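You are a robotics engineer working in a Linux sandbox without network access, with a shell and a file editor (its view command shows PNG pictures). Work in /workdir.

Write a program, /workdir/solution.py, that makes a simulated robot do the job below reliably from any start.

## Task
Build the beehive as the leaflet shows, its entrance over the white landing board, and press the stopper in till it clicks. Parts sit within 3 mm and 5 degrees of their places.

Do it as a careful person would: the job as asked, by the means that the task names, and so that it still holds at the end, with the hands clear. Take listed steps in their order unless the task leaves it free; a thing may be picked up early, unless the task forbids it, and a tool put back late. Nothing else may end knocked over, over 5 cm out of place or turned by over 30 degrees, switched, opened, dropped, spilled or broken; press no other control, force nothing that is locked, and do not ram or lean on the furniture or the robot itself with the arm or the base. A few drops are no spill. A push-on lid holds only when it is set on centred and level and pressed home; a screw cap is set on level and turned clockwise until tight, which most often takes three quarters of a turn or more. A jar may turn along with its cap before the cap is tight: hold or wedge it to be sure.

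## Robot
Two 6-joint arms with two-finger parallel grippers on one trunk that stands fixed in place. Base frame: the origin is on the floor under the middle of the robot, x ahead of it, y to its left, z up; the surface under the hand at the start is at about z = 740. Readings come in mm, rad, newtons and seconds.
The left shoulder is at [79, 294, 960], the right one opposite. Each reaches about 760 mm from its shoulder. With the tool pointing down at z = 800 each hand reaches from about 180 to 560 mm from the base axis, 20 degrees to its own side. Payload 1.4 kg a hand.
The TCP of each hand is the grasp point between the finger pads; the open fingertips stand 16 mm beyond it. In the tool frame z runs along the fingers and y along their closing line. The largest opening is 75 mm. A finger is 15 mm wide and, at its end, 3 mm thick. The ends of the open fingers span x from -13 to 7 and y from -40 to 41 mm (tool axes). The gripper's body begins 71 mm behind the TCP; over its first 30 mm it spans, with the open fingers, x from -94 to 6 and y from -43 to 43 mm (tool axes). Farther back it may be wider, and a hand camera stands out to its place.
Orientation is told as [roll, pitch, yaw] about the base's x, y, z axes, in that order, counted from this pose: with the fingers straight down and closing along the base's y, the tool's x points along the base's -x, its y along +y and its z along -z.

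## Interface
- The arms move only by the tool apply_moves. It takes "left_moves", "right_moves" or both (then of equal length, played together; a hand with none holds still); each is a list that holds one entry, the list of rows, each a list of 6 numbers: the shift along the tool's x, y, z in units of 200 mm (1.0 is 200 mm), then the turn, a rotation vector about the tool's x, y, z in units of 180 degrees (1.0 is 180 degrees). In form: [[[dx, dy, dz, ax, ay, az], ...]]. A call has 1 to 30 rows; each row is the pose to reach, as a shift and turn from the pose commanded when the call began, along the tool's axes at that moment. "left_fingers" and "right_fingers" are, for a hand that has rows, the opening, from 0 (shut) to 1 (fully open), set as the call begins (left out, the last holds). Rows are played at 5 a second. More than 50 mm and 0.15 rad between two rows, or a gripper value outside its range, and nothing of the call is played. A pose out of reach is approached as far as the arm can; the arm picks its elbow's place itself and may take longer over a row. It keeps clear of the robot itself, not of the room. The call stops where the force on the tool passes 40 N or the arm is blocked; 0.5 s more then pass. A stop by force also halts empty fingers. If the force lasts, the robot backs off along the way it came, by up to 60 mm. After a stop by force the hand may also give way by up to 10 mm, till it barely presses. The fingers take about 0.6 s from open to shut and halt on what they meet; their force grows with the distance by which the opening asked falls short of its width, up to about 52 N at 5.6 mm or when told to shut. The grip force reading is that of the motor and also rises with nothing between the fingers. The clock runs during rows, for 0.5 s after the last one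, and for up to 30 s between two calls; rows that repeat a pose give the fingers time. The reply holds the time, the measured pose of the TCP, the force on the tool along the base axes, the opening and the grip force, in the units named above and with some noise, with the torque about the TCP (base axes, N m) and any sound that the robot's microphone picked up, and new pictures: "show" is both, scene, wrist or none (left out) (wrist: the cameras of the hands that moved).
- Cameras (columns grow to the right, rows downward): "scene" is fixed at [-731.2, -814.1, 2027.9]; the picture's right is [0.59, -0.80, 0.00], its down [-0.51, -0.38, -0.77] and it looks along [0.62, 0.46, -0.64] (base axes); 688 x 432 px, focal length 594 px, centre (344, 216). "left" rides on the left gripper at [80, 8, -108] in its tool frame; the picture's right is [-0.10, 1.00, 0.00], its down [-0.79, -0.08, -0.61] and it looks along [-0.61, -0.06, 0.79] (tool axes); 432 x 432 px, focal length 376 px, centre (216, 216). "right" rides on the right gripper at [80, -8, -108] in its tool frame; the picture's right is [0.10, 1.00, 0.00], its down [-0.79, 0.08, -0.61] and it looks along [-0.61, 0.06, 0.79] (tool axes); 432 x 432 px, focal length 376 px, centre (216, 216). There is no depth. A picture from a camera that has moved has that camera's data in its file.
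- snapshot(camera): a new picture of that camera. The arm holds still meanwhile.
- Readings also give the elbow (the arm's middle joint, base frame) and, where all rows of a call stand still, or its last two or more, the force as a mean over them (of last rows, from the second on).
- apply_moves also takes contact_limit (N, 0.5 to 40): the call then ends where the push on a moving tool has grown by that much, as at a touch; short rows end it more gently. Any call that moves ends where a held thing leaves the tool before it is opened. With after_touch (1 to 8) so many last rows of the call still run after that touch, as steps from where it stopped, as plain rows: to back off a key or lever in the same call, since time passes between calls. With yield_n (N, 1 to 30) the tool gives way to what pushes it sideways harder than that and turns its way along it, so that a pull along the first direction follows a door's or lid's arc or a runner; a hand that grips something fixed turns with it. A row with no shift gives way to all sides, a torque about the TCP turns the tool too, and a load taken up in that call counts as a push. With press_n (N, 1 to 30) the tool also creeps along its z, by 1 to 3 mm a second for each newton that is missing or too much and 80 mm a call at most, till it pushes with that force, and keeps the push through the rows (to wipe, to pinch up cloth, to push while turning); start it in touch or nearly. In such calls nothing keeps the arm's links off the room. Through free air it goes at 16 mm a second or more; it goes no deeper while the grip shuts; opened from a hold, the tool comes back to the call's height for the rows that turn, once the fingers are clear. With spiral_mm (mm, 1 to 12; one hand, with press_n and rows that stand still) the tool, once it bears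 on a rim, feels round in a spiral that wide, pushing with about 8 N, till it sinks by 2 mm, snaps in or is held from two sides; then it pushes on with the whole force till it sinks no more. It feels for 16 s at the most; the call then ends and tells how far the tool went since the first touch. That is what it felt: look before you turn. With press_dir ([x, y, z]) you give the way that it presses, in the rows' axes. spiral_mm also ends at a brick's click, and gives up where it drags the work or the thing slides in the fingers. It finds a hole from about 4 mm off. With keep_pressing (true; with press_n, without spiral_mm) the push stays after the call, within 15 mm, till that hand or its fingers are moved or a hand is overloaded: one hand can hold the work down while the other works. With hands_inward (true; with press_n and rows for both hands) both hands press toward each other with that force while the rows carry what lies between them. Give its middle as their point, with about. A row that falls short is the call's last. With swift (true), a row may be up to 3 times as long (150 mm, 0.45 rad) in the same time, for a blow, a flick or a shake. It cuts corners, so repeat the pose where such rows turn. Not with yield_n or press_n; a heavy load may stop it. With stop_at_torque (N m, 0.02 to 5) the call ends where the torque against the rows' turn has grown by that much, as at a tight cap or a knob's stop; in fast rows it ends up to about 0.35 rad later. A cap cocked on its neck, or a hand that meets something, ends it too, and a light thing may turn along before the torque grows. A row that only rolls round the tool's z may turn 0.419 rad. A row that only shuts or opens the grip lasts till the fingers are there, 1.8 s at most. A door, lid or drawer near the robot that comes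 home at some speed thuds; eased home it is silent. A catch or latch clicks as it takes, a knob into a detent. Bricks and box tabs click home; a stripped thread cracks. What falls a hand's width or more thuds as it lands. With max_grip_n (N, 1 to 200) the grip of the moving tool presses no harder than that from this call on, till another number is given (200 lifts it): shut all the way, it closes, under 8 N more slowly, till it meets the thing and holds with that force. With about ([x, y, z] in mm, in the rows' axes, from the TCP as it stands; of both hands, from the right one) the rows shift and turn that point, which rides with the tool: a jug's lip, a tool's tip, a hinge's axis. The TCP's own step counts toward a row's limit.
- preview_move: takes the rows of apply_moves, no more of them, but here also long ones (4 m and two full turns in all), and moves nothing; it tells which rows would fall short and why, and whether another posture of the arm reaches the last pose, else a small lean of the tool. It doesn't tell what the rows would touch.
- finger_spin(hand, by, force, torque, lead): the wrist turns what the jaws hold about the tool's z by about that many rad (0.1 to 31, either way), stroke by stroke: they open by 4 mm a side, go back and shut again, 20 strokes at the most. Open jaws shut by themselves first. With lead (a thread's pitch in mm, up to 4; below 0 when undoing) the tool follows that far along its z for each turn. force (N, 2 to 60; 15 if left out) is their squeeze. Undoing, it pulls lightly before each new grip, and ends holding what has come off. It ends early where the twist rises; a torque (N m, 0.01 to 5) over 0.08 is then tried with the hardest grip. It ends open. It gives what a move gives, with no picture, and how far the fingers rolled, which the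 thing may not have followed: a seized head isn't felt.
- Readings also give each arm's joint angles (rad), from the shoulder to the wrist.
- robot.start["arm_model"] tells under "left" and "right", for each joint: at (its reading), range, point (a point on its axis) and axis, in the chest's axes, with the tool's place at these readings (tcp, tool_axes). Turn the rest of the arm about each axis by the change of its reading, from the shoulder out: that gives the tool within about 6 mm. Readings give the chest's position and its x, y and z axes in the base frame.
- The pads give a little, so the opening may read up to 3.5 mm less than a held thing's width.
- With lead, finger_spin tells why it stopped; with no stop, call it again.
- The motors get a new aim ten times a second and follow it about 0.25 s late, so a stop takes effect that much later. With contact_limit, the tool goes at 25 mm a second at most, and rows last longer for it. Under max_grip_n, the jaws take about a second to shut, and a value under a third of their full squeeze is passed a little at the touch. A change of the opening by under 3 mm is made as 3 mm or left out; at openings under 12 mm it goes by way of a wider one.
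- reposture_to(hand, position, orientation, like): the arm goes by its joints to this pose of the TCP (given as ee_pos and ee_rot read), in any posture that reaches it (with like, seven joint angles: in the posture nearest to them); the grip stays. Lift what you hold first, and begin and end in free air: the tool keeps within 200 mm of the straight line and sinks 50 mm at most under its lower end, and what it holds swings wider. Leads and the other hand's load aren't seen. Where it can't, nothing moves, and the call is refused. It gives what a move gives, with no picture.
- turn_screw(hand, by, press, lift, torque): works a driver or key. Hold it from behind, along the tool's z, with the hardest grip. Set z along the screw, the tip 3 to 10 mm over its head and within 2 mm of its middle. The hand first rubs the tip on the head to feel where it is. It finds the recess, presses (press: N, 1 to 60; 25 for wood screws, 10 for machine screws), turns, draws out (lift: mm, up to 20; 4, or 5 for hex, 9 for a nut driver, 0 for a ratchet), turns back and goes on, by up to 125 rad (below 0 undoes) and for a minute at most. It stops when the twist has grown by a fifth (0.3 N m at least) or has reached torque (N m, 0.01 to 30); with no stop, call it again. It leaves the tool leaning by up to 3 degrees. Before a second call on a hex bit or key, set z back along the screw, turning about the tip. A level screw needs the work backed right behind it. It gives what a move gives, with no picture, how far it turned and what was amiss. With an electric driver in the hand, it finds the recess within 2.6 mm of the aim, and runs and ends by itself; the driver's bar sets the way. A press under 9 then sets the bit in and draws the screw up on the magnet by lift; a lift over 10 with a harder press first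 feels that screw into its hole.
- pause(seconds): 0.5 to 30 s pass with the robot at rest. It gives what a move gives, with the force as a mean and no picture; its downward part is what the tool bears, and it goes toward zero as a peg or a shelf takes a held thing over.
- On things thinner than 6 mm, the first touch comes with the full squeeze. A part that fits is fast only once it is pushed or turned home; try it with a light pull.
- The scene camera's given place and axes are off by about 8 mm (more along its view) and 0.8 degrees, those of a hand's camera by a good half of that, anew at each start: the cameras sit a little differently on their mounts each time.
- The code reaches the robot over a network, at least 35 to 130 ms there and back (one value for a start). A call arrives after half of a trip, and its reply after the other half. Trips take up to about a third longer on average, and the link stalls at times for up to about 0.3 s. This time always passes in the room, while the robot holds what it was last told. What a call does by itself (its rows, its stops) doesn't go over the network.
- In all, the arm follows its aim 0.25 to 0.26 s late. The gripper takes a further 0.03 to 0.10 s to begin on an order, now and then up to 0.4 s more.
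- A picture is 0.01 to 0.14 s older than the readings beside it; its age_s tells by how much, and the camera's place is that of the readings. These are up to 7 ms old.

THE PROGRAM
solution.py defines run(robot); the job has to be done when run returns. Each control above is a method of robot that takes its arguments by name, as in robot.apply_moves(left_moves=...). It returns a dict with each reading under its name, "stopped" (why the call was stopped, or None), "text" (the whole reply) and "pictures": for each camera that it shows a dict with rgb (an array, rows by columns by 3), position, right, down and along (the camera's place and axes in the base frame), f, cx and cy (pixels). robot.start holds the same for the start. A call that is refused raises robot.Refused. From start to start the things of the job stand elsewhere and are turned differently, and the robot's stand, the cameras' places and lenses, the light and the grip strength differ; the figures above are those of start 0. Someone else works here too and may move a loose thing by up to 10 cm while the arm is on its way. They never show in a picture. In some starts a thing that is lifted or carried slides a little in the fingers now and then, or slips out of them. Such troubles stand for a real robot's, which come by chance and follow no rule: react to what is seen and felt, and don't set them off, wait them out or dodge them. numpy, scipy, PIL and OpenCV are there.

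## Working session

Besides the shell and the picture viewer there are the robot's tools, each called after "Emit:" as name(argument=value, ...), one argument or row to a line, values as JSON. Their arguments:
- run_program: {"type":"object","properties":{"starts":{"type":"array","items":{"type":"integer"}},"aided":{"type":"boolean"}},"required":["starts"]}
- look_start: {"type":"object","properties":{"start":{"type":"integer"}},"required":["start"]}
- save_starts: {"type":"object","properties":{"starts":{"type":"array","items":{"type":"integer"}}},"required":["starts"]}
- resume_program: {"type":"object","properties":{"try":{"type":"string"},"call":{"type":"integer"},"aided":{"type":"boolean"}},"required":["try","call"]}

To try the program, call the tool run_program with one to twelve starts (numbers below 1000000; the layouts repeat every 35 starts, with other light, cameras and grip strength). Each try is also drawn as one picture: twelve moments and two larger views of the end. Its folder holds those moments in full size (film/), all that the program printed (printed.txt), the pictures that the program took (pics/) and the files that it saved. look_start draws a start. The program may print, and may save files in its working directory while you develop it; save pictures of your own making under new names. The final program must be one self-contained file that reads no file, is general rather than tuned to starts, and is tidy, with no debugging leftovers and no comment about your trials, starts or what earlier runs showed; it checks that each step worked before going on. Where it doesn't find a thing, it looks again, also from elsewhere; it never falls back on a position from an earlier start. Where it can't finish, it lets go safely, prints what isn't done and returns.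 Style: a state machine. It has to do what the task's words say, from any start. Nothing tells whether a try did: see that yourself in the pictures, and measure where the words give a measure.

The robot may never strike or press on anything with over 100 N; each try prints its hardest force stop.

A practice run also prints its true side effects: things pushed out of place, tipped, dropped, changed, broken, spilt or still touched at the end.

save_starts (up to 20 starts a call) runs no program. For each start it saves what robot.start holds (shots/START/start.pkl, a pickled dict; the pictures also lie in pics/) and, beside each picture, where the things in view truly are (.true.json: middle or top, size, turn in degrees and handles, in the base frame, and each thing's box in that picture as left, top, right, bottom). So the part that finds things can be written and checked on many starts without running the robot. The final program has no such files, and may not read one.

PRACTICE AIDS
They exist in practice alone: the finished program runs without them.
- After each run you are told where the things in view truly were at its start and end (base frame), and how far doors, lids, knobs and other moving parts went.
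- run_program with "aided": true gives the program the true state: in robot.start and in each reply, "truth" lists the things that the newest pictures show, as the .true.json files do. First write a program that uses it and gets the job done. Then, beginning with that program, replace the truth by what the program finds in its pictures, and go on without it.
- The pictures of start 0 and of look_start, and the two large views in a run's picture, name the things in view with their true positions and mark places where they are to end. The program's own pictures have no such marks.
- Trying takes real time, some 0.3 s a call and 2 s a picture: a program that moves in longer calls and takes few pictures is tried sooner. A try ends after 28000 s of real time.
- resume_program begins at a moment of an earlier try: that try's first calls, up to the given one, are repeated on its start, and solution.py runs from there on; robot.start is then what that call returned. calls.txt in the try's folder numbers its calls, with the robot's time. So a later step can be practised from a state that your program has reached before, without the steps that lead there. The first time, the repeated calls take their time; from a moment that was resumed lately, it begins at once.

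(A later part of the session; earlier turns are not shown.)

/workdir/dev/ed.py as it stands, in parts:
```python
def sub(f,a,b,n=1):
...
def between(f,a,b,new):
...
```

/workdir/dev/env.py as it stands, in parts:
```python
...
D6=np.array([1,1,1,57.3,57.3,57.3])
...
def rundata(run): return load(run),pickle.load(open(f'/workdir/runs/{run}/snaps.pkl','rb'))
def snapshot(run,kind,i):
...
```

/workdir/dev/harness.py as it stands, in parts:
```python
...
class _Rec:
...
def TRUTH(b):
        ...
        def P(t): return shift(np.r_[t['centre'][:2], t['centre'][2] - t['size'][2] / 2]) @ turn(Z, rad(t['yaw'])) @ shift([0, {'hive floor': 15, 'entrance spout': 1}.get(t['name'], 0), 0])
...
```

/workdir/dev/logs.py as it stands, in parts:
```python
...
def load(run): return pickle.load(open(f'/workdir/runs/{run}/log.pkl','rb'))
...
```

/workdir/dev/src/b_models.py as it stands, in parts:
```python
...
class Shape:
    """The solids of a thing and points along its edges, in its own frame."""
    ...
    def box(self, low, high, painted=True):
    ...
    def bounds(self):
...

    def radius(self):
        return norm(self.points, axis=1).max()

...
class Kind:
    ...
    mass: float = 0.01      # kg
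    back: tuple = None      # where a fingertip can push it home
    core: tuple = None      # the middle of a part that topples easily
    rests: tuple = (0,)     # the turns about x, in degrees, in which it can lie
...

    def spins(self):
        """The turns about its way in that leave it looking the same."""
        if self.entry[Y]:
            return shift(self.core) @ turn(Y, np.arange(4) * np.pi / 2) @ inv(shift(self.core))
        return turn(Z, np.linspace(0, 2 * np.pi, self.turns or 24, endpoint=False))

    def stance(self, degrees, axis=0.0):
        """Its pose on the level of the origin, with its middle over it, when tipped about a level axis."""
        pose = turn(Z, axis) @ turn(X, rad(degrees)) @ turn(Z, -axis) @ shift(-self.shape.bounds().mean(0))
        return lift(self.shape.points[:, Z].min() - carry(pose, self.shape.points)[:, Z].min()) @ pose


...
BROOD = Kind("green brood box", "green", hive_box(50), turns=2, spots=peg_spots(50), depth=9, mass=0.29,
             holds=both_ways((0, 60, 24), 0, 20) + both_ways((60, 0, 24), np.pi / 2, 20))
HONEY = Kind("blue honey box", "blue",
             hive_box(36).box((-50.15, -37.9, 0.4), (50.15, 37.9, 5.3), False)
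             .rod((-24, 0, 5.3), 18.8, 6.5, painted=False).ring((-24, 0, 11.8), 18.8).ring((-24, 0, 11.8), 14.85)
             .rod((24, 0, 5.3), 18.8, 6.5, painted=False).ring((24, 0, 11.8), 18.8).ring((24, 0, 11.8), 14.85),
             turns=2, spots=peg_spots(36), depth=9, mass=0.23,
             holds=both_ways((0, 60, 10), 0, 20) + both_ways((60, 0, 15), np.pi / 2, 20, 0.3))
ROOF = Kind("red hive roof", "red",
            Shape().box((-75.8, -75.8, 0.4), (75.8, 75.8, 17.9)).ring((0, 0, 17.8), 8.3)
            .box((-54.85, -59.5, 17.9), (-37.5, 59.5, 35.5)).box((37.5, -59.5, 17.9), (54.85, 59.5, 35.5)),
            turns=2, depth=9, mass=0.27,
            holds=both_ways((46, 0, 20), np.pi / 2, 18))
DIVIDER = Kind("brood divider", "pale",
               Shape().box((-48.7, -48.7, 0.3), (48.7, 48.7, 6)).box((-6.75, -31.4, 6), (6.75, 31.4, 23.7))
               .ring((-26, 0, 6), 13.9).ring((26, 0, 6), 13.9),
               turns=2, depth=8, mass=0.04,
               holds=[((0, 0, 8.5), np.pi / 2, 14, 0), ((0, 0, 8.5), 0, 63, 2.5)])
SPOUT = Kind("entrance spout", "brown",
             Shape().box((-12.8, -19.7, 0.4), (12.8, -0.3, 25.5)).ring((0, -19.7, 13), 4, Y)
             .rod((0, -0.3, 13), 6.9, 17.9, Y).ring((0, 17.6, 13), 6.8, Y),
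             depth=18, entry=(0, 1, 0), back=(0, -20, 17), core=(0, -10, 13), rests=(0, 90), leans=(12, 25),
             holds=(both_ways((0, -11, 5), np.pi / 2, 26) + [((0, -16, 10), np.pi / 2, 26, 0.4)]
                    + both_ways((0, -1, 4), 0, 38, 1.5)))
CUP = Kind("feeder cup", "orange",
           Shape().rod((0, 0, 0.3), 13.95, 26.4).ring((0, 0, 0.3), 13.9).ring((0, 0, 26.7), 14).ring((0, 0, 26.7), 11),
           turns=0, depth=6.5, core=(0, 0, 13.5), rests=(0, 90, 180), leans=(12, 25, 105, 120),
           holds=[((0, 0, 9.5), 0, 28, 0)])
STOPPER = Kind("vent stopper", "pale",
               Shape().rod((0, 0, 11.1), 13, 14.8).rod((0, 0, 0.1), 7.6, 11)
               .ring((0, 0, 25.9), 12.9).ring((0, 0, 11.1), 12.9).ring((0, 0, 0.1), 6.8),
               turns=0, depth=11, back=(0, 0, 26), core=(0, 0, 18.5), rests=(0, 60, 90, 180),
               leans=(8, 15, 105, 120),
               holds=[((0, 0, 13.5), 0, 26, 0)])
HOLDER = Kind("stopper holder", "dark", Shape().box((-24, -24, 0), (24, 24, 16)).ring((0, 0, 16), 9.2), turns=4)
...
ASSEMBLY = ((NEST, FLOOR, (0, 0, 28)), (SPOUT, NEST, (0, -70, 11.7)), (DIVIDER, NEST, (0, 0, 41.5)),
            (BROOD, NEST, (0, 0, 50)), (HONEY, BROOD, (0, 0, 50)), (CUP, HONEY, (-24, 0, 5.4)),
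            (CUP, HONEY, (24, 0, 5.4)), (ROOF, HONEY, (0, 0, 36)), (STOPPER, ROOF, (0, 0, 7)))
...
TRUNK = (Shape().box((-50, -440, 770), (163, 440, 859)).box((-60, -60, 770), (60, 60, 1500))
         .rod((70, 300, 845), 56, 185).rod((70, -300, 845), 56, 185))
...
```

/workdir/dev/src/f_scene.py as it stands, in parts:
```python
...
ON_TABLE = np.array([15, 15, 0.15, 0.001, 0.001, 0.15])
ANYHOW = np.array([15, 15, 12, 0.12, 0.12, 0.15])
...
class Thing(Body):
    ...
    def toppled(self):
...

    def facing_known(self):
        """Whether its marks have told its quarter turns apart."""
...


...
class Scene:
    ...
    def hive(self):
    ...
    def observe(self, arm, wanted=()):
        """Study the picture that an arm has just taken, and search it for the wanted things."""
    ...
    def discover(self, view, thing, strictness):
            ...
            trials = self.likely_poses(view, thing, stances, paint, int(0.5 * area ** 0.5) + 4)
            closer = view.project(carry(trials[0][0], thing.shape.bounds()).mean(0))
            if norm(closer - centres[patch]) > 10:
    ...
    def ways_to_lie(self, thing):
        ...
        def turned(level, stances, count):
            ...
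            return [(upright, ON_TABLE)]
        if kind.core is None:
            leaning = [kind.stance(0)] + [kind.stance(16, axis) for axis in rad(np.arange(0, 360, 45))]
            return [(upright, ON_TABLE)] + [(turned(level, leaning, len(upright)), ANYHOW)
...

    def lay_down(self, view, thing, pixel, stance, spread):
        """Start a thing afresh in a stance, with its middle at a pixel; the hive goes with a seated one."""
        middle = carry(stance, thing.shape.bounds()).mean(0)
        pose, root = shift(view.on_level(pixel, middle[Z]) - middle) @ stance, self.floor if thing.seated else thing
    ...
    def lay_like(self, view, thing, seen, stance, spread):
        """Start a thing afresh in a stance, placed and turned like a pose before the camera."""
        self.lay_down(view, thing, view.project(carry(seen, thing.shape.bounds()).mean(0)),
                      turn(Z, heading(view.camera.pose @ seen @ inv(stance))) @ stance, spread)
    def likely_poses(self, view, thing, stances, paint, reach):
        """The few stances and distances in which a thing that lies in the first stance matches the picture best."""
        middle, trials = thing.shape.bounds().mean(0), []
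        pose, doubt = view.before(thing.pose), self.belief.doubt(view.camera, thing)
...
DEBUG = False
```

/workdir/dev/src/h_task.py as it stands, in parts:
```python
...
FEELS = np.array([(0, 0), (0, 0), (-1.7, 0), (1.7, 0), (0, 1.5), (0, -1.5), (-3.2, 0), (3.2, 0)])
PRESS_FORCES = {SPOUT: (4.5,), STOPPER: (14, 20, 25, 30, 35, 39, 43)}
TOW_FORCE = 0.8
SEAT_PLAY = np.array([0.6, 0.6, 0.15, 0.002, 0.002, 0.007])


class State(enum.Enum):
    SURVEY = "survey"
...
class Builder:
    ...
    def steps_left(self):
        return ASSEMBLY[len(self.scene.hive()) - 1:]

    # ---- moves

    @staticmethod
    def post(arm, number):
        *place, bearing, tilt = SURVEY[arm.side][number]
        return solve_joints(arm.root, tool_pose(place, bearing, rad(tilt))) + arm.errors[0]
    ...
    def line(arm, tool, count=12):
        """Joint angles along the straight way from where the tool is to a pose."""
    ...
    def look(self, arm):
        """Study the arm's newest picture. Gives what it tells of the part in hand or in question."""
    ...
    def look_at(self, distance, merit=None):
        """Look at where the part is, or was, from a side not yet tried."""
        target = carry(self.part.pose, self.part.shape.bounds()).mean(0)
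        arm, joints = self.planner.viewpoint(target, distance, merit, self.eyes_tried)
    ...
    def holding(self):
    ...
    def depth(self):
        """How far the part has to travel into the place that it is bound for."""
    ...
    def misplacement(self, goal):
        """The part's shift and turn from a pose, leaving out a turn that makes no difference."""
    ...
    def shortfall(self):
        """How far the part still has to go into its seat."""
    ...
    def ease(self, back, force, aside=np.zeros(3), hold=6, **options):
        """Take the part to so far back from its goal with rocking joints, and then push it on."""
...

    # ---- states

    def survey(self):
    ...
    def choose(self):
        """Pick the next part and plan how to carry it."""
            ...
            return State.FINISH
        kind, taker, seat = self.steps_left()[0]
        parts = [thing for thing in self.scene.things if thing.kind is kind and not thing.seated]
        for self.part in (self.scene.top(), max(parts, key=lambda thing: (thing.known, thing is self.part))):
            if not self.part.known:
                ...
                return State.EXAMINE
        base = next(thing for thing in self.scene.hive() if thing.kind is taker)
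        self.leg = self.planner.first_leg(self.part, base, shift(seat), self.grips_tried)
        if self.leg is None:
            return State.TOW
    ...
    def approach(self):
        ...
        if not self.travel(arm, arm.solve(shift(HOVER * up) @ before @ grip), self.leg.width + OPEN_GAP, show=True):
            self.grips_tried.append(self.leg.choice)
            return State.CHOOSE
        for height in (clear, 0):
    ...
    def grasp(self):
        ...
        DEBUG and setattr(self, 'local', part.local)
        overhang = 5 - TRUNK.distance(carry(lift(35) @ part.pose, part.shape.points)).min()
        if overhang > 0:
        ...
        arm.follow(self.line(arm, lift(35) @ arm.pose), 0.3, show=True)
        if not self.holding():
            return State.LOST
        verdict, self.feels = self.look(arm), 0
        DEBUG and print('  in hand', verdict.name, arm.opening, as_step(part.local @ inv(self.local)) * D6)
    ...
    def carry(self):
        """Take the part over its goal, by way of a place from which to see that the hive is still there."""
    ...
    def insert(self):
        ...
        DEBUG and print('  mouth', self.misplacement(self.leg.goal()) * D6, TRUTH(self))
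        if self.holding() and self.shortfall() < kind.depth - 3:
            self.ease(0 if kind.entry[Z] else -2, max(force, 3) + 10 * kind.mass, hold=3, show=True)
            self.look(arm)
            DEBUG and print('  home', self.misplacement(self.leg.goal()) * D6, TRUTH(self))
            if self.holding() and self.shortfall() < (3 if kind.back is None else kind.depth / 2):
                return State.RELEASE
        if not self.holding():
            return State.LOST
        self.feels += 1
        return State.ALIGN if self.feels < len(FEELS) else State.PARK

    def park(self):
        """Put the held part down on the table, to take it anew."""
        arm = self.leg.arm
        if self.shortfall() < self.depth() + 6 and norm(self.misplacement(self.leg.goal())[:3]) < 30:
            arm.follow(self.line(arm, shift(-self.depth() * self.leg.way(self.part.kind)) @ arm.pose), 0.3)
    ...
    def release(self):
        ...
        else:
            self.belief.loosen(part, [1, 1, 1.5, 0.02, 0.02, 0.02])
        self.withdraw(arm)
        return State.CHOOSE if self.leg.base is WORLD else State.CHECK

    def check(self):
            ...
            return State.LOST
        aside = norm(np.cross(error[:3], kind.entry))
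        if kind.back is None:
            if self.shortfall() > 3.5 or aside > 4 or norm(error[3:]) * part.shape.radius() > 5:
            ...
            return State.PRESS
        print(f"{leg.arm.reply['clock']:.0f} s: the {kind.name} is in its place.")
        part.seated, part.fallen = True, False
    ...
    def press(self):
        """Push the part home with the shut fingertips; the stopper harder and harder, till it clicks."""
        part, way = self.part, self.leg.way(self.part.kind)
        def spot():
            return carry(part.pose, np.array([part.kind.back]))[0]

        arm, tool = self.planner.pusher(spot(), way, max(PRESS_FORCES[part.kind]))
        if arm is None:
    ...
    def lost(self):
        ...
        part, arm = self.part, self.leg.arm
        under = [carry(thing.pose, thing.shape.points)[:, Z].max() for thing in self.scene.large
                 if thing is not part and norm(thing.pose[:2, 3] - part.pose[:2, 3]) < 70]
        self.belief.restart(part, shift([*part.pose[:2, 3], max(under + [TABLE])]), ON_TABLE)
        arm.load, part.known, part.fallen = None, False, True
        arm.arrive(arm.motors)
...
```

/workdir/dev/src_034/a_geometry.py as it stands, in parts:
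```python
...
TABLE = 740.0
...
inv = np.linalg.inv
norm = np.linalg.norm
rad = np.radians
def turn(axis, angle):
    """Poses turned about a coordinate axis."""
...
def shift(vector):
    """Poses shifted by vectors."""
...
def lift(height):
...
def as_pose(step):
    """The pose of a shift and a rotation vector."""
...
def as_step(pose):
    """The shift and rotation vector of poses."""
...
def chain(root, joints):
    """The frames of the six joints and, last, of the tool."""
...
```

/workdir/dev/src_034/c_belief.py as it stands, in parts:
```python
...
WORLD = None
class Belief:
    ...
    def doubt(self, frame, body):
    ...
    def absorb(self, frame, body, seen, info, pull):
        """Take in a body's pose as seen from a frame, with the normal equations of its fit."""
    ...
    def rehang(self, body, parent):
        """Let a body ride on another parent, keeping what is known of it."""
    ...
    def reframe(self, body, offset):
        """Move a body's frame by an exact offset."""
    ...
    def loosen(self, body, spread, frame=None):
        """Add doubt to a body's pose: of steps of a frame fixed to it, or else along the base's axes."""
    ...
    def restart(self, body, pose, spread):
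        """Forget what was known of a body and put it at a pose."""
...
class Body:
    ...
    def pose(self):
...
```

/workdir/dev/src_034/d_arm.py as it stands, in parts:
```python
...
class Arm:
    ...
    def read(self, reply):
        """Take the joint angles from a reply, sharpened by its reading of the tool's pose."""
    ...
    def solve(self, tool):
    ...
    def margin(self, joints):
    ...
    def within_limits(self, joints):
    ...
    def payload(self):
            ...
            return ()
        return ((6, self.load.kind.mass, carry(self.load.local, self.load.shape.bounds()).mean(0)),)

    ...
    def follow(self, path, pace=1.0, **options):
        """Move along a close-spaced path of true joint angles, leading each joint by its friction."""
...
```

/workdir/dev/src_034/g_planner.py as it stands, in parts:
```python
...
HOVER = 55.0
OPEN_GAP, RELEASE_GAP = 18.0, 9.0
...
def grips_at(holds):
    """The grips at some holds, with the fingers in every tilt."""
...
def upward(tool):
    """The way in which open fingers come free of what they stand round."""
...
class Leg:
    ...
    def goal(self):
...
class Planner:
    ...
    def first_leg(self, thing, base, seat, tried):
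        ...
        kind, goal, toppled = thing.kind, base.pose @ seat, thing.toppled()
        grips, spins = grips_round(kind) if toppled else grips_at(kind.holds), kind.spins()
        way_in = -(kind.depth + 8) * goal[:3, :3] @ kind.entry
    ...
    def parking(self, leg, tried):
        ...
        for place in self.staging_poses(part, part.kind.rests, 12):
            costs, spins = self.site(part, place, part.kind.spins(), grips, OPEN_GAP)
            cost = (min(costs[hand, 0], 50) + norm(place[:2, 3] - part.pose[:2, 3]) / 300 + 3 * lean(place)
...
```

```bash
cd /workdir/dev; cp -r src src_037; cat ed.py; cat > t_tmp.py <<'E'
from env import *
import env,re
SAG=as_pose(np.array([0,0,-1.5,rad(3.6),0,0])); PLAY=np.array([0.5,2.5,0.3,0.008,0.04,0.02])
for d in sorted(sum([glob.glob('/workdir/runs/%s*/out.txt'%a) for a in sys.argv[1:]],[])):
    run=d.split('/')[-2]; out=open(d).read(); on=False; i=None
    for l in out.split('\n'):
        if l.startswith('APPROACH'): on='spout' in l
        if on and l.startswith('CHECK'): i=int(l.split('#')[1].split()[0])
        if on and l.startswith('  check'): tr=l.split('true')[-1]; break
    if i is None: continue
    try: b,arm,a=snapshot(run,'look',i)
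    except Exception as e: print(run,'x',e); continue
    p=b.part
    b.belief.loosen(p,[2,2,2,.06,.04,.04])
    b.belief.absorb(b.leg.base,p,b.leg.place@SAG,np.diag(PLAY**-2.),np.zeros(6))
    v=b.scene.observe(arm,*a)
    print(run,v.verdicts[p].name,(as_step(inv(b.leg.goal()@SAG)@p.pose)*D6).round(1),(np.sqrt(np.diag(b.belief.doubt(b.leg.base,p)))*D6)[[1,4]].round(1),tr)
E
python3 t_tmp.py 032 03[5-7] | cut -c1-160
```

```text
def sub(f,a,b,n=1):
    f='/workdir/dev/src/'+f+'.py';s=open(f).read();assert s.count(a)>=1,(f,a);open(f,'w').write(s.replace(a,b) if n==0 else s.replace(a,b,n))
def between(f,a,b,new):
    f='/workdir/dev/src/'+f+'.py';s=open(f).read();i=s.index(a);j=s.index(b,i) if b else len(s);open(f,'w').write(s[:i]+new+s[j:])
032_start10 SEEN [ 0.5 -0.3  0.1 -0.2 -0.8  0.1] [0.4 0.7]  [-0.  -1.2 -1.7] yaw 0 tilt 3
032_start16 SEEN [-1.  -0.8  0.  -0.1  0.6 -0.2] [0.3 0.6]  [-1.  -2.  -1.7] yaw 0 tilt 3
032_start19 SEEN [ 0.  -3.1  0.1 -0.1  0.1  0.5] [0.4 1. ]  [-0.3 -2.7 -1.7] yaw 0 tilt 4
032_start26 SEEN [ 0.3 -0.2  0.  -0.1  0.   0.5] [0.4 0.9]  [ 0.6 -0.2 -1.7] yaw 0 tilt 3
032_start56 SEEN [ 0.2 -0.4  0.  -0.2 -1.9  0.1] [0.4 0.7]  [-0.8 -0.  -1.7] yaw 0 tilt 3
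032_start61 SEEN [ 0.1 -0.1 -0.  -0.1  0.4 -0.2] [0.4 1. ]  [ 0.6 -0.2 -1.7] yaw 0 tilt 3
032_start7 SEEN [ 0.7 -2.1  0.1 -0.2 -1.9  0.8] [0.4 0.7]  [ 0.1 -3.1 -1.7] yaw 0 tilt 4
032_start8 SEEN [ 0.   0.   0.  -0.1  0.2  0.2] [0.4 1. ]  [ 0.7 -1.  -1.7] yaw 0 tilt 3
035_start44 SEEN [-0.1  0.6  0.1 -0.2  0.8 -0.1] [0.5 0.8]  [ 0.3 -0.1 -1.7] yaw 0 tilt 3
035_start45 SEEN [ 0.6 -0.1  0.  -0.  -0.5 -0.3] [0.3 0.6]  [-0.  -1.2 -1.7] yaw 0 tilt 4
035_start46 SEEN [-0.9 -0.5  0.1 -0.2  1.9 -0.1] [0.3 0.7]  [-0.4 -1.7 -1.7] yaw -74 tilt 91
035_start47 SEEN [ 0.2 -0.6  0.1 -0.3  2.4  0.1] [0.3 0.6]  [ 0.5 -1.  -1.7] yaw 0 tilt 3
035_start49 SEEN [ 0.2 -1.4  0.1 -0.3  1.4  0.2] [0.4 0.7]  [ 2.4 -0.4 -1.7] yaw -74 tilt 89
035_start50 SEEN [ 1.   0.4  0.1 -0.2 -1.8 -0. ] [0.3 0.7]  [ 0.5 -2.1 -1.7] yaw 0 tilt 177
035_start52 SEEN [ 0.1 -0.9  0.  -0.1  0.8  0.2] [0.4 0.9]  [ 1.  -0.6 -1.7] yaw 0 tilt 4
036_start44 SEEN [ 0.4  0.1  0.2 -0.3 -1.2  0. ] [0.4 0.7]  [ 0.2 -3.1 -1.7] yaw 0 tilt 177
036_start48 SEEN [-0.  -0.1 -0.  -0.1 -0.5  0. ] [0.4 1. ]  [-1.5  0.  -1.7] yaw 0 tilt 3
036_start49 SEEN [-0.   0.3  0.2 -0.4  0.   0.1] [0.4 0.7]  [-0.8  0.4 -1.7] yaw 0 tilt 3
036_start50 SEEN [ 0.3  0.2  0.1 -0.1 -2.3 -0.5] [0.3 0.7]  [ 0.5 -3.1 -1.7] yaw 0 tilt 177
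036_start52 SEEN [ 0.1 -0.  -0.  -0.1  0.4  0.1] [0.4 0.8]  [ 1.  -0.6 -1.7] yaw 0 tilt 3
036_start53 SEEN [-0.3  0.   0.2 -0.2 -1.5  0.8] [0.4 0.7]  [-0.7 -1.  -1.7] yaw 0 tilt 4
036_start55 SEEN [ 0.4 -0.2  0.  -0.1  0.   0.5] [0.4 0.9]  [-0.  -1.2 -1.7] yaw 0 tilt 3
036_start57 SEEN [-0.1 -0.5 -0.  -0.2 -1.3 -0.5] [0.3 0.8]  [ 0.3 -1.  -1.7] yaw 0 tilt 3
037_start58 SEEN [ 0.2 -0.9  0.1 -0.2 -0.3  0.1] [0.3 0.7]  [ 0.  -1.2 -1.7] yaw 0 tilt 3
037_start59 SEEN [ 0.2 -0.3  0.  -0.1  0.3  0.4] [0.4 1. ]  [ 1.   0.  -1.7] yaw 0 tilt 3
037_start60 GONE [-0.  -0.4  0.  -0.1 -0.   0. ] [1.7 1.9]  [ 0.9 -8.  -2.7] yaw 3 tilt 16
037_start62 SEEN [-0.9 -0.6  0.1 -0.2  1.2  0.6] [0.4 0.6]  [ 0.1 -0.5 -1.7] yaw 0 tilt 3
037_start63 SEEN [-0.6  0.2  0.1 -0.2  1.7 -0. ] [0.4 0.6]  [ 0.   0.  -1.7] yaw 0 tilt 3
037_start64 SEEN [-0.2  0.1  0.  -0.2 -1.6 -0.2] [0.4 0.6]  [-0.2 -0.3 -1.7] yaw 0 tilt 3
037_start65 SEEN [-0.6 -0.2  0.1 -0.3  0.7  0.6] [0.4 0.7]  [ 0.1  0.1 -1.7] yaw 1 tilt 3
037_start66 SEEN [-0.3 -0.3  0.1 -0.2  1.4 -0.6] [0.4 0.8]  [-0.5 -0.4 -1.7] yaw 0 tilt 3
```

```bash
cd /workdir/dev; grep -n "bounds()).mean(0)\|bounds().mean(0)" src/*.py; cat > e1.py <<'E'
from ed import *
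sub('b_models','''    def radius(self):''','''    def middle(self, pose=np.eye(4)):
        return carry(pose, self.bounds()).mean(0)

    def radius(self):''')
sub('b_models','shift(-self.shape.bounds().mean(0))','shift(-self.shape.middle())')
sub('d_arm','carry(self.load.local, self.load.shape.bounds()).mean(0)','self.load.shape.middle(self.load.local)')
sub('f_scene','carry(trials[0][0], thing.shape.bounds()).mean(0)','thing.shape.middle(trials[0][0])')
sub('f_scene','carry(stance, thing.shape.bounds()).mean(0)','thing.shape.middle(stance)')
sub('f_scene','carry(seen, thing.shape.bounds()).mean(0)','thing.shape.middle(seen)')
sub('f_scene','thing.shape.bounds().mean(0), []','thing.shape.middle(), []')
sub('h_task','carry(self.part.pose, self.part.shape.bounds()).mean(0)','self.part.shape.middle(self.part.pose)')

# spout: hanging prior, re-insertion in place of a press
sub('h_task','PRESS_FORCES = {SPOUT: (4.5,), STOPPER: (14, 20, 25, 30, 35, 39, 43)}','PRESS_FORCES = (14, 20, 25, 30, 35, 39, 43)')
sub('h_task','''SEAT_PLAY = np.array([0.6, 0.6, 0.15, 0.002, 0.002, 0.007])
''','''SEAT_PLAY = np.array([0.6, 0.6, 0.15, 0.002, 0.002, 0.007])
# The spout hangs nose down in the play of its hole, in which it can slide and roll.
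SPOUT_SAG, SPOUT_PLAY = lift(-1.5) @ turn(X, 0.06), np.array([0.4, 2.5, 0.3, 0.008, 0.04, 0.02])
''')
sub('h_task','''        return ASSEMBLY[len(self.scene.hive()) - 1:]
''','''        return ASSEMBLY[len(self.scene.hive()) - 1:]

    def seat(self):
        """The part that takes the next one, and the pose of that one in its frame."""
        _, taker, place = self.steps_left()[0]
        return next(thing for thing in self.scene.hive() if thing.kind is taker), shift(place)
''')
sub('h_task','''        kind, taker, seat = self.steps_left()[0]
        parts = [thing for thing in self.scene.things if thing.kind is kind and not thing.seated]
''','''        parts = [thing for thing in self.scene.things if thing.kind is self.steps_left()[0][0] and not thing.seated]
''')
sub('h_task','''        base = next(thing for thing in self.scene.hive() if thing.kind is taker)
        self.leg = self.planner.first_leg(self.part, base, shift(seat), self.grips_tried)
''','''        self.leg = self.planner.first_leg(self.part, *self.seat(), self.grips_tried)
''')
sub('h_task','''    # ---- states
''','''    def draw_out(self):
        """Take the held part back from its seat, if it is in it."""
        arm, kind, (base, seat) = self.leg.arm, self.part.kind, self.seat()
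        if norm(kind.shape.middle(self.part.pose) - kind.shape.middle(base.pose @ seat)) < kind.depth + 7:
            arm.follow(self.line(arm, shift(-(kind.depth + 2) * base.pose[:3, :3] @ kind.entry) @ arm.pose), 0.2)

    # ---- states
''')
sub('h_task','''        overhang = 5 - TRUNK''','''        self.draw_out()
        overhang = 5 - TRUNK''')
between('h_task','''        arm = self.leg.arm
        if self.shortfall() < self.depth() + 6''','''        self.grips_tried.append(self.leg.choice)
        self.leg = self.planner.parking''','''        self.draw_out()
''')
between('h_task','''        if self.holding() and self.shortfall() < kind.depth - 3:''','''        if not self.holding():
            return State.LOST
        self.feels += 1''','''        if self.holding() and self.shortfall() < kind.depth - 3:
            for force in kind.pushes:
                self.ease(0 if kind.entry[Z] else -2, force, hold=3, show=True)
                self.look(arm)
                DEBUG and print('  home', self.misplacement(self.leg.goal()) * D6, TRUTH(self))
                if not self.holding() or self.shortfall() < 1:
                    break
            if self.holding() and self.shortfall() < (kind.depth / 2 if kind is STOPPER else 3):
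                return State.RELEASE
'''.replace('''            for force in kind.pushes:
                self.ease(0 if kind.entry[Z] else -2, force, hold=3, show=True)''','''            for force in (force + 10 * kind.mass,) if kind.entry[Z] else (3, 4, 5):
                self.ease(0 if kind.entry[Z] else -2, force, hold=3, show=True)'''))
sub('h_task','''        else:
            self.belief.loosen(part, [1, 1, 1.5, 0.02, 0.02, 0.02])
''','''        elif part.kind is SPOUT:
            self.belief.loosen(part, [2, 2, 2, 0.06, 0.06, 0.04])
            self.belief.absorb(self.leg.base, part, SPOUT_SEAT, np.diag(SPOUT_PLAY ** -2), np.zeros(6))
        else:
            self.belief.loosen(part, [1, 1, 1.5, 0.02, 0.02, 0.02])
''')
E
echo
```

```text
src/b_models.py:146:        pose = turn(Z, axis) @ turn(X, rad(degrees)) @ turn(Z, -axis) @ shift(-self.shape.bounds().mean(0))
src/d_arm.py:95:        return ((6, self.load.kind.mass, carry(self.load.local, self.load.shape.bounds()).mean(0)),)
src/f_scene.py:271:            closer = view.project(carry(trials[0][0], thing.shape.bounds()).mean(0))
src/f_scene.py:311:        middle = carry(stance, thing.shape.bounds()).mean(0)
src/f_scene.py:317:        self.lay_down(view, thing, view.project(carry(seen, thing.shape.bounds()).mean(0)),
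src/f_scene.py:322:        middle, trials = thing.shape.bounds().mean(0), []
src/h_task.py:126:        target = carry(self.part.pose, self.part.shape.bounds()).mean(0)
```

```bash
cd /workdir/dev; cat >> e1.py <<'E'
sub('h_task','''            self.belief.absorb(self.leg.base, part, SPOUT_SEAT, np.diag(SPOUT_PLAY ** -2), np.zeros(6))
''','''            self.belief.reframe(part, inv(self.leg.place) @ self.seat()[1])
            self.leg.place = self.seat()[1] @ SPOUT_SAG
            self.belief.absorb(self.leg.base, part, self.leg.place, np.diag(SPOUT_PLAY ** -2), np.zeros(6))
''')
sub('h_task','np.array([0.4, 2.5, 0.3, 0.008, 0.04, 0.02])','np.array([0.5, 2.5, 0.3, 0.008, 0.04, 0.02])\nSPOUT_LIMITS = np.array([1.2, 4, 0.045])')
between('h_task','''        aside = norm(np.cross(error[:3], kind.entry))
        if kind.back is None:''','''        print(f"{leg.arm''','''        faults = np.array([self.shortfall(), norm(np.cross(error[:3], kind.entry)), norm(error[3:])])
        limits = SPOUT_LIMITS * self.visits[State.CHECK] ** 0.4 if kind is SPOUT else (3.5, 4, 5 / part.shape.radius())
        if kind is STOPPER:
            if np.any(faults[:2] > (kind.depth - 3, 6)):
                return State.LOST
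            if not any(arm.clicked for arm in self.scene.arms):
                return State.PRESS
        elif np.any(faults > limits):
            self.belief.rehang(part, WORLD)
            self.grips_tried.append(leg.choice)
            part.fallen = True
            return State.CHOOSE
        elif kind is not SPOUT:
            self.belief.absorb(leg.base, part, part.local @ inv(as_pose(error)), np.diag(SEAT_PLAY ** -2), np.zeros(6))
''')
sub('h_task','"""Push the part home with the shut fingertips; the stopper harder and harder, till it clicks."""','"""Push the stopper home with the shut fingertips, harder and harder, till it clicks."""')
sub('h_task','return carry(part.pose, np.array([part.kind.back]))[0]','return (part.pose @ lift(part.shape.bounds()[1, Z]))[:3, 3]')
sub('h_task','PRESS_FORCES[part.kind]','PRESS_FORCES',0)
sub('b_models','''    back: tuple = None      # where a fingertip can push it home
''','')
sub('b_models',' back=(0, -20, 17),','')
sub('b_models',' back=(0, 0, 26),','')
sub('b_models','''core=(0, 0, 18.5), rests=(0, 60, 90, 180),
               leans=(8, 15, 105, 120),
''','''core=(0, 0, 18.5), rests=(0, 60, 90, 180), leans=(8, 15, 105, 120),
''')
between('b_models','    def spins(self):','    def stance(','')
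sub('f_scene','''    def facing_known(self):''','''    def spins(self):
        """The turns about its way in that leave it looking the same. The spout is rolled only to right it."""
        if self.kind.entry[Z]:
            return turn(Z, np.linspace(0, 2 * np.pi, self.kind.turns or 24, endpoint=False))
        core = shift(self.kind.core)
        return core @ turn(Y, np.arange(4 if self.toppled() else 1) * np.pi / 2) @ inv(core)

    def facing_known(self):''')
sub('g_planner','grips_at(kind.holds), kind.spins()','grips_at(kind.holds), thing.spins()')
sub('g_planner','part.kind.spins()','part.spins()')
between('f_scene','''        if kind.core is None:
            leaning''','''    def lay_down''','''        lowest = carry(thing.pose, thing.shape.points)[:, Z].min()
        levels = [(TABLE, ON_TABLE)] + [(lowest, ANYHOW)] * int(lowest > TABLE + 8)
        if kind.core is None:
            leaning = [kind.stance(0)] + [kind.stance(16, axis) for axis in rad(np.arange(0, 360, 45))]
            return [(upright, ON_TABLE)] + [(turned(level, leaning, len(upright)), ANYHOW) for level, _ in levels]
        return [(turned(level, [kind.stance(rest)], 36 if kind.turns or rest % 180 else 1), spread)
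                for level, spread in levels for rest in kind.rests]

''')
between('h_task','''        under = [carry(''','''        arm.load, part.known, part.fallen = None''','''        middle = part.shape.middle(part.pose)
        tops = [thing.pose[Z, 3] + top for thing in self.scene.large for top in thing.shape.boxes[:, 1, Z]
                if thing is not part and norm(thing.pose[:2, 3] - middle[:2]) < 110]
        self.belief.restart(part, shift([*middle[:2], max([top for top in tops if top < middle[Z]] + [TABLE])]), ON_TABLE)
''')
E
python3 e1.py && git diff --no-index --stat src_037 src | cat; cat > t_tmp.py <<'E'
from env import *
import env
b,st=snapshot('037_start59','state',190); print(st)
env.DEBUG=1
b.choose(); arm=b.leg.arm; part=b.part
print(part.pose[:3,3], [ (t.kind.name,t.pose[:3,3].round()) for t in b.scene.things if not t.seated or t is b.scene.floor])
up=upward(part.pose@b.leg.grip)
j=arm.solve(shift(HOVER*up)@part.pose@b.leg.grip); print(arm.joints,j,arm.margin(j))
path,free=b.planner.path(arm,arm.within_limits(j),max(arm.opening,b.leg.width+OPEN_GAP))
obs=b.planner.obstacles()
print(arm.opening,b.leg.width+OPEN_GAP)
R=np.array([b.planner.clearance(arm,path,max(arm.opening,46),[o]) for o in obs])
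for k,p in enumerate(path): print(chain(arm.parent.pose,p)[-1][:3,3].round(),R[:,k].min().round(1),R[:,k].argmin())
print([t.kind.name for t in b.scene.things])
E
python3 t_tmp.py
```

```text
State.CHECK
  plan cost 3.5 left tilt 18 hold 0 to seat
[475.44  66.72 874.29] [('hive floor', array([500.,  67., 740.])), ('red hive roof', array([ 622., -138.,  740.])), ('leaflet', array([751., 191., 740.])), ('honey jar', array([0., 0., 0.])), ('honey jar', array([0., 0., 0.])), ('stopper holder', array([ 519., -345.,  740.])), ('feeder cup', array([475.,  67., 874.])), ('feeder cup', array([655.,  63., 740.])), ('vent stopper', array([ 366., -319.,  740.]))]
[-0.53  0.5  -0.23 -0.74  0.13  0.26] [-0.51  0.7  -0.59 -0.42  0.07  0.24] 0.3794877619561821
37.2 46.0
[468.  69. 952.] 29.0 0
[469.  69. 953.] 28.7 0
[470.  69. 953.] 28.6 0
[470.  69. 953.] 28.6 0
[471.  68. 954.] 28.8 0
[471.  68. 955.] 29.1 0
[472.  68. 956.] 29.8 0
['hive floor', 'yellow nest box', 'green brood box', 'blue honey box', 'red hive roof', 'leaflet', 'honey jar', 'honey jar', 'stopper holder', 'brood divider', 'entrance spout', 'feeder cup', 'feeder cup', 'vent stopper']bash: git: command not found
```

```bash
cd /workdir/dev; sed -i 's/^b.choose(); /b.part.seated=True; b.begin_step(); b.choose(); /' t_tmp.py; python3 t_tmp.py; python3 - <<'E'
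import pickle
L=pickle.load(open('/workdir/runs/037_start59/log.pkl','rb'))
print([(t['name'],t['centre']) for t in L[0][2]['truth']])
E
```

```text
State.CHECK
  plan cost 14.4 left tilt 48 hold 0 to seat
[655.04  62.76 739.93] [('hive floor', array([500.,  67., 740.])), ('red hive roof', array([ 622., -138.,  740.])), ('leaflet', array([751., 191., 740.])), ('honey jar', array([0., 0., 0.])), ('honey jar', array([0., 0., 0.])), ('stopper holder', array([ 519., -345.,  740.])), ('feeder cup', array([655.,  63., 740.])), ('vent stopper', array([ 366., -319.,  740.]))]
[-0.53  0.5  -0.23 -0.74  0.13  0.26] [-0.26  1.28 -0.98 -0.94 -0.58 -0.63] 0.13962363134607236
  tight path -11.7 room -4.9 False
37.2 46.0
[468.  69. 952.] 29.0 0
[474.  68. 953.] 28.8 0
[481.  68. 953.] 28.6 0
[487.  67. 954.] 28.4 0
[494.  67. 955.] 28.3 0
[501.  67. 955.] 28.3 0
[508.  67. 956.] 28.3 0
[515.  67. 958.] 28.4 0
[522.  67. 959.] 28.5 0
[529.  67. 960.] 28.7 0
[537.  68. 962.] 29.0 0
[544.  68. 964.] 29.4 0
[552.  69. 965.] 29.9 0
[559.  70. 967.] 30.6 0
[567.  71. 969.] 31.3 0
[575.  73. 972.] 32.3 0
[583.  74. 974.] 33.4 0
[590.  76. 977.] 34.8 0
[598.  77. 980.] 36.6 0
[606.  79. 982.] 38.9 0
[611.  79. 975.] 39.8 0
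[614.  78. 962.] 39.8 0
[618.  78. 949.] 40.3 0
[621.  77. 936.] 35.4 4
[625.  76. 924.] 29.5 4
[628.  75. 911.] 21.6 4
[631.  74. 898.] 14.3 4
[635.  73. 885.] 6.2 4
[638.  72. 872.] 0.4 4
[642.  71. 859.] -1.3 4
[645.  70. 846.] -4.9 4
[649.  70. 833.] -3.6 4
[652.  69. 820.] -0.2 4
['hive floor', 'yellow nest box', 'green brood box', 'blue honey box', 'red hive roof', 'leaflet', 'honey jar', 'honey jar', 'stopper holder', 'brood divider', 'entrance spout', 'feeder cup', 'feeder cup', 'vent stopper']
[('hive floor', [501.0, 82.0, 759.0]), ('yellow nest box', [440.0, 270.0, 770.0]), ('entrance spout', [302.0, -170.0, 753.0]), ('brood divider', [465.0, -216.0, 752.0]), ('green brood box', [616.0, 277.0, 770.0]), ('blue honey box', [447.0, 456.0, 763.0]), ('feeder cup', [495.0, -106.0, 753.0]), ('feeder cup', [656.0, 62.0, 753.0]), ('red hive roof', [623.0, -138.0, 758.0]), ('vent stopper', [367.0, -319.0, 753.0]), ('stopper holder', [520.0, -345.0, 748.0])]
```

```bash
cd /workdir/runs; for d in 02[0-9]_start* 03[0-7]_start*; do [ -f $d/out.txt ] || continue; awk -v d=$d '/plan cost/{c=$3; p=$0} /^APPROACH/{ if (c>8 && !seen[$4 $5 $6]++) print d, $4,$5,$6, p; c=0} /tight path/{if(!t[$5]++) print d, "    ", $0}' $d/out.txt; done | sed 's/_start/ /' | awk '{l=$2%35; $1=$1" L"l; print}' | sort -k2,2V -s | cut -c1-120 | awk '!s[$2 $4 $5 $6]++' | head -70
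```

```text
020 L2 2 brood divider plan cost 10.6 right tilt 48 hold 1 to seat
021 L7 7 tight path -25.5 room -7.2 False
021 L7 7 entrance spout plan cost 15.2 right tilt 18 hold 2 to seat
032 L7 7 tight path -11.0 room 7.5 True
035 L9 44 vent stopper plan cost 12.5 right tilt 0 hold 2 to [ 420.2 -205.6]
036 L9 44 feeder cup plan cost 9.7 right tilt 48 hold 1 to [255. -13.5]
035 L11 46 tight path -13.4 room 6.6 True
035 L11 46 entrance spout plan cost 18.2 right tilt 0 hold 1 to [ 280. -201.1]
035 L11 46 tight path -20.1 room 6.4 True
035 L11 46 vent stopper plan cost 10.9 right tilt 28 hold 1 to [255. -63.]
035 L11 46 tight path -10.7 room 9.8 True
020 L12 12 red hive roof plan cost 9.3 right tilt 48 hold 1 to seat
035 L12 47 feeder cup plan cost 8.4 right tilt 54 hold 0 to seat
020 L13 13 tight path -5.5 room 8.6 True
035 L13 48 tight path -6.0 room 8.6 True
036 L13 48 tight path -5.9 room 8.6 True
036 L13 48 vent stopper plan cost 10.3 right tilt 18 hold 3 to [255. -63.7]
035 L14 49 vent stopper plan cost 12.5 right tilt 0 hold 2 to [370.2 -55.6]
020 L15 15 tight path -8.3 room 7.3 True
035 L15 50 vent stopper plan cost 14.2 right tilt -16 hold 2 to [255. -11.3]
036 L15 50 tight path -12.9 room 1.9 True
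036 L15 50 tight path -27.2 room -1.1 True
032 L16 16 entrance spout plan cost 18.1 left tilt 0 hold 0 to [331.1 325. ]
032 L16 16 tight path -10.6 room 7.4 True
035 L17 52 tight path -8.9 room 6.7 True
035 L17 52 tight path -18.9 room -10.0 False
035 L17 52 tight path -19.6 room 9.3 True
035 L17 52 feeder cup plan cost 8.3 right tilt 48 hold 0 to [230. 47.2]
036 L17 52 tight path -10.1 room 7.9 True
036 L17 52 tight path -18.2 room -7.8 False
036 L17 52 vent stopper plan cost 9.2 right tilt 18 hold 3 to [ 310.6 -159.8]
020 L18 18 tight path -11.1 room 7.5 True
020 L18 18 tight path -10.0 room -3.5 True
036 L18 53 tight path -9.8 room 8.9 True
036 L18 53 tight path -18.5 room 7.0 True
036 L18 53 feeder cup plan cost 8.2 right tilt 48 hold 0 to [328.6 -27.4]
036 L18 53 vent stopper plan cost 9.1 right tilt 7 hold 1 to [255. -11.3]
032 L19 19 entrance spout plan cost 8.1 left tilt 7 hold 1 to [303.9 275. ]
032 L19 19 tight path -11.1 room 8.6 True
036 L20 55 vent stopper plan cost 17.7 right tilt 48 hold 1 to [480. -63.]
036 L20 55 tight path -22.0 room -2.1 True
021 L21 21 tight path -7.1 room 8.5 True
029 L21 21 tight path -9.8 room 2.4 True
030 L21 21 feeder cup plan cost 16.8 right tilt 22 hold 1 to [286.8 -36.7]
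030 L21 21 tight path -11.4 room 5.6 True
030 L21 21 tight path -5.3 room 9.7 True
032 L21 56 tight path -6.3 room 8.7 True
032 L21 56 tight path -9.0 room 2.5 True
032 L21 56 tight path -14.0 room 9.7 True
020 L22 22 entrance spout plan cost 8.1 left tilt 0 hold 0 to [330.5 -0.9]
036 L22 57 tight path -7.2 room 9.5 True
036 L22 57 vent stopper plan cost 10.1 right tilt -8 hold 1 to [255. -11.3]
036 L22 57 tight path -19.7 room -0.5 True
020 L23 23 entrance spout plan cost 15.3 right tilt 18 hold 2 to seat
020 L24 24 feeder cup plan cost 15.1 left tilt 48 hold 0 to seat
020 L24 24 tight path -18.2 room -7.0 False
037 L24 59 tight path -11.7 room -5.0 False
021 L25 25 entrance spout plan cost 20.5 right tilt 42 hold 4 to [ 330.9 -125.5]
021 L25 25 tight path -6.1 room 6.2 True
032 L26 26 entrance spout plan cost 11.0 right tilt 54 hold 1 to [329.5 249.1]
021 L28 28 entrance spout plan cost 8.4 right tilt -16 hold 0 to [ 305.5 -250.9]
021 L28 28 tight path -6.0 room 2.5 True
021 L29 29 entrance spout plan cost 11.4 right tilt 35 hold 3 to [ 605.5 -249.1]
037 L29 64 tight path -5.6 room 9.9 True
037 L29 64 tight path -9.6 room 3.4 True
037 L29 64 tight path -5.7 room 8.6 True
037 L30 65 tight path -8.9 room 4.6 True
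021 L33 33 tight path -17.9 room 3.1 True
021 L33 33 tight path -27.3 room 1.6 True
021 L33 33 tight path -12.3 room 6.5 True
```

```bash
cd /workdir; sed -n 1,181p dev/src/a_geometry.py
```

```text
"""Builds the beehive of the leaflet with two arms and their hand cameras.

Every part is found by its colour and measured by fitting its edges. One Kalman filter
holds the parts' poses together with the errors of the arms and of the camera mounts.
A state machine fetches the parts in the leaflet's order, lines each one up by sight,
sets it in and checks it. Lengths are in mm, angles in rad, poses are 4 x 4 matrices.
"""
import collections
import enum
import functools
import itertools
from dataclasses import dataclass

import cv2
import numpy as np
from scipy.linalg import block_diag
from scipy.spatial.transform import Rotation

# ---------------------------------------------------------------- geometry

X, Y, Z = 0, 1, 2
TABLE = 740.0
WORK_AREA = np.array([[130.0, -600.0], [900.0, 820.0]])
inv = np.linalg.inv
norm = np.linalg.norm
rad = np.radians


def turn(axis, angle):
    """Poses turned about a coordinate axis."""
    i, j = (axis + 1) % 3, (axis + 2) % 3
    pose = np.zeros(np.shape(angle) + (4, 4)) + np.eye(4)
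    pose[..., i, i] = pose[..., j, j] = np.cos(angle)
    pose[..., j, i] = np.sin(angle)
    pose[..., i, j] = -np.sin(angle)
    return pose


def shift(vector):
    """Poses shifted by vectors."""
    pose = np.zeros(np.shape(vector)[:-1] + (4, 4)) + np.eye(4)
    pose[..., :3, 3] = vector
    return pose


def lift(height):
    return shift([0, 0, height])


def as_pose(step):
    """The pose of a shift and a rotation vector."""
    pose = shift(step[:3])
    pose[:3, :3] = Rotation.from_rotvec(step[3:]).as_matrix()
    return pose


def as_step(pose):
    """The shift and rotation vector of poses."""
    return np.concatenate([pose[..., :3, 3], Rotation.from_matrix(pose[..., :3, :3]).as_rotvec()], -1)


def carry(pose, points):
    """Points moved by poses."""
    return points @ np.swapaxes(pose[..., :3, :3], -1, -2) + pose[..., None, :3, 3]


def adjoint(pose):
    """Takes small steps in a pose's own axes to steps in the base frame."""
    axes, place = pose[:3, :3], pose[:3, 3]
    return np.block([[axes, np.cross(place, axes.T).T], [np.zeros((3, 3)), axes]])


def unit(vectors):
    return vectors / (norm(vectors, axis=-1, keepdims=True) + 1e-12)


def heading(pose):
    return np.arctan2(pose[1, 0], pose[0, 0])


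def lean(pose):
    return np.arccos(np.clip(pose[2, 2], -1, 1))


def in_work_area(points):
    return np.all((points[..., :2] > WORK_AREA[0]) & (points[..., :2] < WORK_AREA[1]), axis=-1)


def cuboid(low, high):
    return np.array(list(itertools.product(*zip(low, high))), float)


# ---------------------------------------------------------------- kinematics

DOWN = turn(Y, np.pi)
JOINT_AXES = (Z, Y, Y, Y, X, Z)
LINKS = np.array([[20, 0, 0], [0, 0, 264], [245, 0, 60], [0, 0, -74], [0, 0, 0], [-44, 0, -166.3]])
LINK_MASSES = ((1, 1.5, (0, 0, 132)), (2, 1.0, (125, 0, 55)), (3, 0.45, (0, 0, -55)),
               (4, 0.4, (0, 0, 0)), (5, 0.7, (-5, 0, -80)))
UPPER_ARM, FOREARM = norm(LINKS[1]), norm(LINKS[2])
ELBOW_STRAIGHT = np.arctan2(60, 245) - np.pi / 2
JOINT_LOW = np.array([-2.0, -1.2, -1.12, -3.1, -1.53, -2.05])
JOINT_HIGH = np.array([2.0, 2.05, 1.48, -0.04, 1.53, 2.05])


def tool_pose(place, bearing, tilt):
    """The tool with its fingers tilted from straight down toward a bearing."""
    return shift(place) @ turn(Z, bearing) @ turn(Y, -tilt) @ DOWN


def chain(root, joints):
    """The frames of the six joints and, last, of the tool."""
    pose, frames = root, []
    for j, axis in enumerate(JOINT_AXES):
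        frames.append(pose @ turn(axis, joints[..., j]))
        pose = frames[-1] @ shift(LINKS[j])
    return frames + [pose @ DOWN]


def joint_twists(frames):
    """How each joint moves the tool, as steps in the base frame."""
    axes = np.array([frame[:3, axis] for frame, axis in zip(frames, JOINT_AXES)])
    points = np.array([frame[:3, 3] for frame in frames[:6]])
    return np.c_[np.cross(points, axes), axes].T


def gravity_torques(joints, masses):
    """The joints' torques from masses, each given by its frame in the chain, its kg and its centre."""
    frames = chain(np.eye(4), joints)
    torques = np.zeros(joints.shape)
    for link, mass, centre in masses:
        place = frames[link] @ np.r_[centre, 1]
        for j in range(1, min(link + 1, 6)):
            lever, axis = place - frames[j][..., 3], frames[j][..., JOINT_AXES[j]]
            torques[..., j] += 9.81e-3 * mass * (lever[..., X] * axis[..., Y] - lever[..., Y] * axis[..., X])
    return torques


def to_polar(joints):
    """Joint angles as swing, the wrist's radius and height, pitch, yaw and roll."""
    polar = np.array(joints, float)
    upper, fore = joints[..., 1], joints[..., 1] + joints[..., 2] - ELBOW_STRAIGHT
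    polar[..., 1] = UPPER_ARM * np.sin(upper) + FOREARM * np.sin(fore)
    polar[..., 2] = UPPER_ARM * np.cos(upper) + FOREARM * np.cos(fore)
    polar[..., 3] = joints[..., 1:4].sum(-1)
    return polar


def from_polar(polar):
    """The reverse of to_polar; out of reach, the arm comes out straight."""
    joints = np.array(polar, float)
    span = np.hypot(polar[..., 1], polar[..., 2])
    bend = np.arccos(np.clip((span ** 2 - UPPER_ARM ** 2 - FOREARM ** 2) / (2 * UPPER_ARM * FOREARM), -1, 1))
    joints[..., 1] = (np.arctan2(polar[..., 1], polar[..., 2])
                      - np.arctan2(FOREARM * np.sin(bend), UPPER_ARM + FOREARM * np.cos(bend)))
    joints[..., 2] = bend + ELBOW_STRAIGHT
    joints[..., 3] = polar[..., 3] - joints[..., 1] - joints[..., 2]
    return joints


def solve_joints(root, tool):
    """The joint angles that put the tool at these poses."""
    flange = inv(root) @ tool @ DOWN @ shift(-LINKS[5])
    wrist = flange[..., :3, 3]
    swing = np.arctan2(wrist[..., Y], wrist[..., X])
    rest = turn(Z, -swing) @ flange
    pitch = np.arctan2(rest[..., 0, 2], rest[..., 2, 2])
    return from_polar(np.stack([
        swing,
        np.hypot(wrist[..., X], wrist[..., Y]) - LINKS[0, X] - LINKS[3, Z] * np.sin(pitch),
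        wrist[..., Z] - LINKS[3, Z] * np.cos(pitch),
        pitch,
        np.arcsin(np.clip(-rest[..., 1, 2], -1, 1)),
        np.arctan2(rest[..., 1, 0], rest[..., 1, 1])], -1))


def joint_margin(joints):
    """How far the joints are from their nearest limit."""
    return np.minimum(joints - JOINT_LOW, JOINT_HIGH - joints).min(-1)
```

```bash
cd /workdir/dev; cat > t_shut.py <<'E'
from env import *
import env
H={DIVIDER: 82, BROOD: 82, HONEY: 132, CUP: 168, ROOF: 168, STOPPER: 200}
done=set()
for d in sorted(sum([glob.glob('/workdir/runs/%s*/snaps.pkl'%a) for a in sys.argv[1:]],[]))[::-1]:
    run=d.split('/')[-2]; lay=int(run.split('start')[1])%35
    if lay in done: continue
    L,S=rundata(run); ks=sorted(i for k,i in S if k=='state' and i>5)
    if not ks or ks[0]>25: continue
    try: b,st=snapshot(run,'state',ks[0])
    except Exception as e: continue
    done.add(lay); P=b.planner; base=P.obstacles; row=[]
    for t in b.scene.things:
        if t.kind in H and t.known and norm((t.pose-b.scene.floor.pose)[:2,3])<300:
            g,sp=grips_at(t.kind.holds),t.spins()
            P.obstacles=base; now=P.site(t,t.pose,sp,g,OPEN_GAP)[0].min()
            tower=[(Shape().box((-72,-72,0),(72,72,H[t.kind])),b.scene.floor.pose)]
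            P.obstacles=lambda but=None: base(but)+tower; later=P.site(t,t.pose,sp,g,OPEN_GAP)[0].min()
            if later>now+0.3 or now>5: row.append('%s %.1f->%.1f'%(t.kind.name.split()[-2 if 'box' in t.kind.name else -1],now,later))
    print(lay,run,row)
E
python3 t_shut.py 020 021 03[2-7] | sort -n
```

```text
2 020_start2 []
3 020_start3 []
5 020_start5 []
7 032_start7 []
8 032_start8 []
9 036_start44 []
10 035_start45 []
11 035_start46 []
12 035_start47 []
13 036_start48 []
14 036_start49 []
15 036_start50 []
16 032_start16 []
17 036_start52 []
18 036_start53 []
19 032_start19 []
20 036_start55 []
21 032_start56 []
22 036_start57 []
23 037_start58 []
24 037_start59 ['cup 1.1->inf']
25 037_start60 []
26 032_start61 []
27 037_start62 []
28 037_start63 []
29 037_start64 []
30 037_start65 []
31 037_start66 []
32 021_start32 []
33 021_start33 []
34 021_start34 []
```

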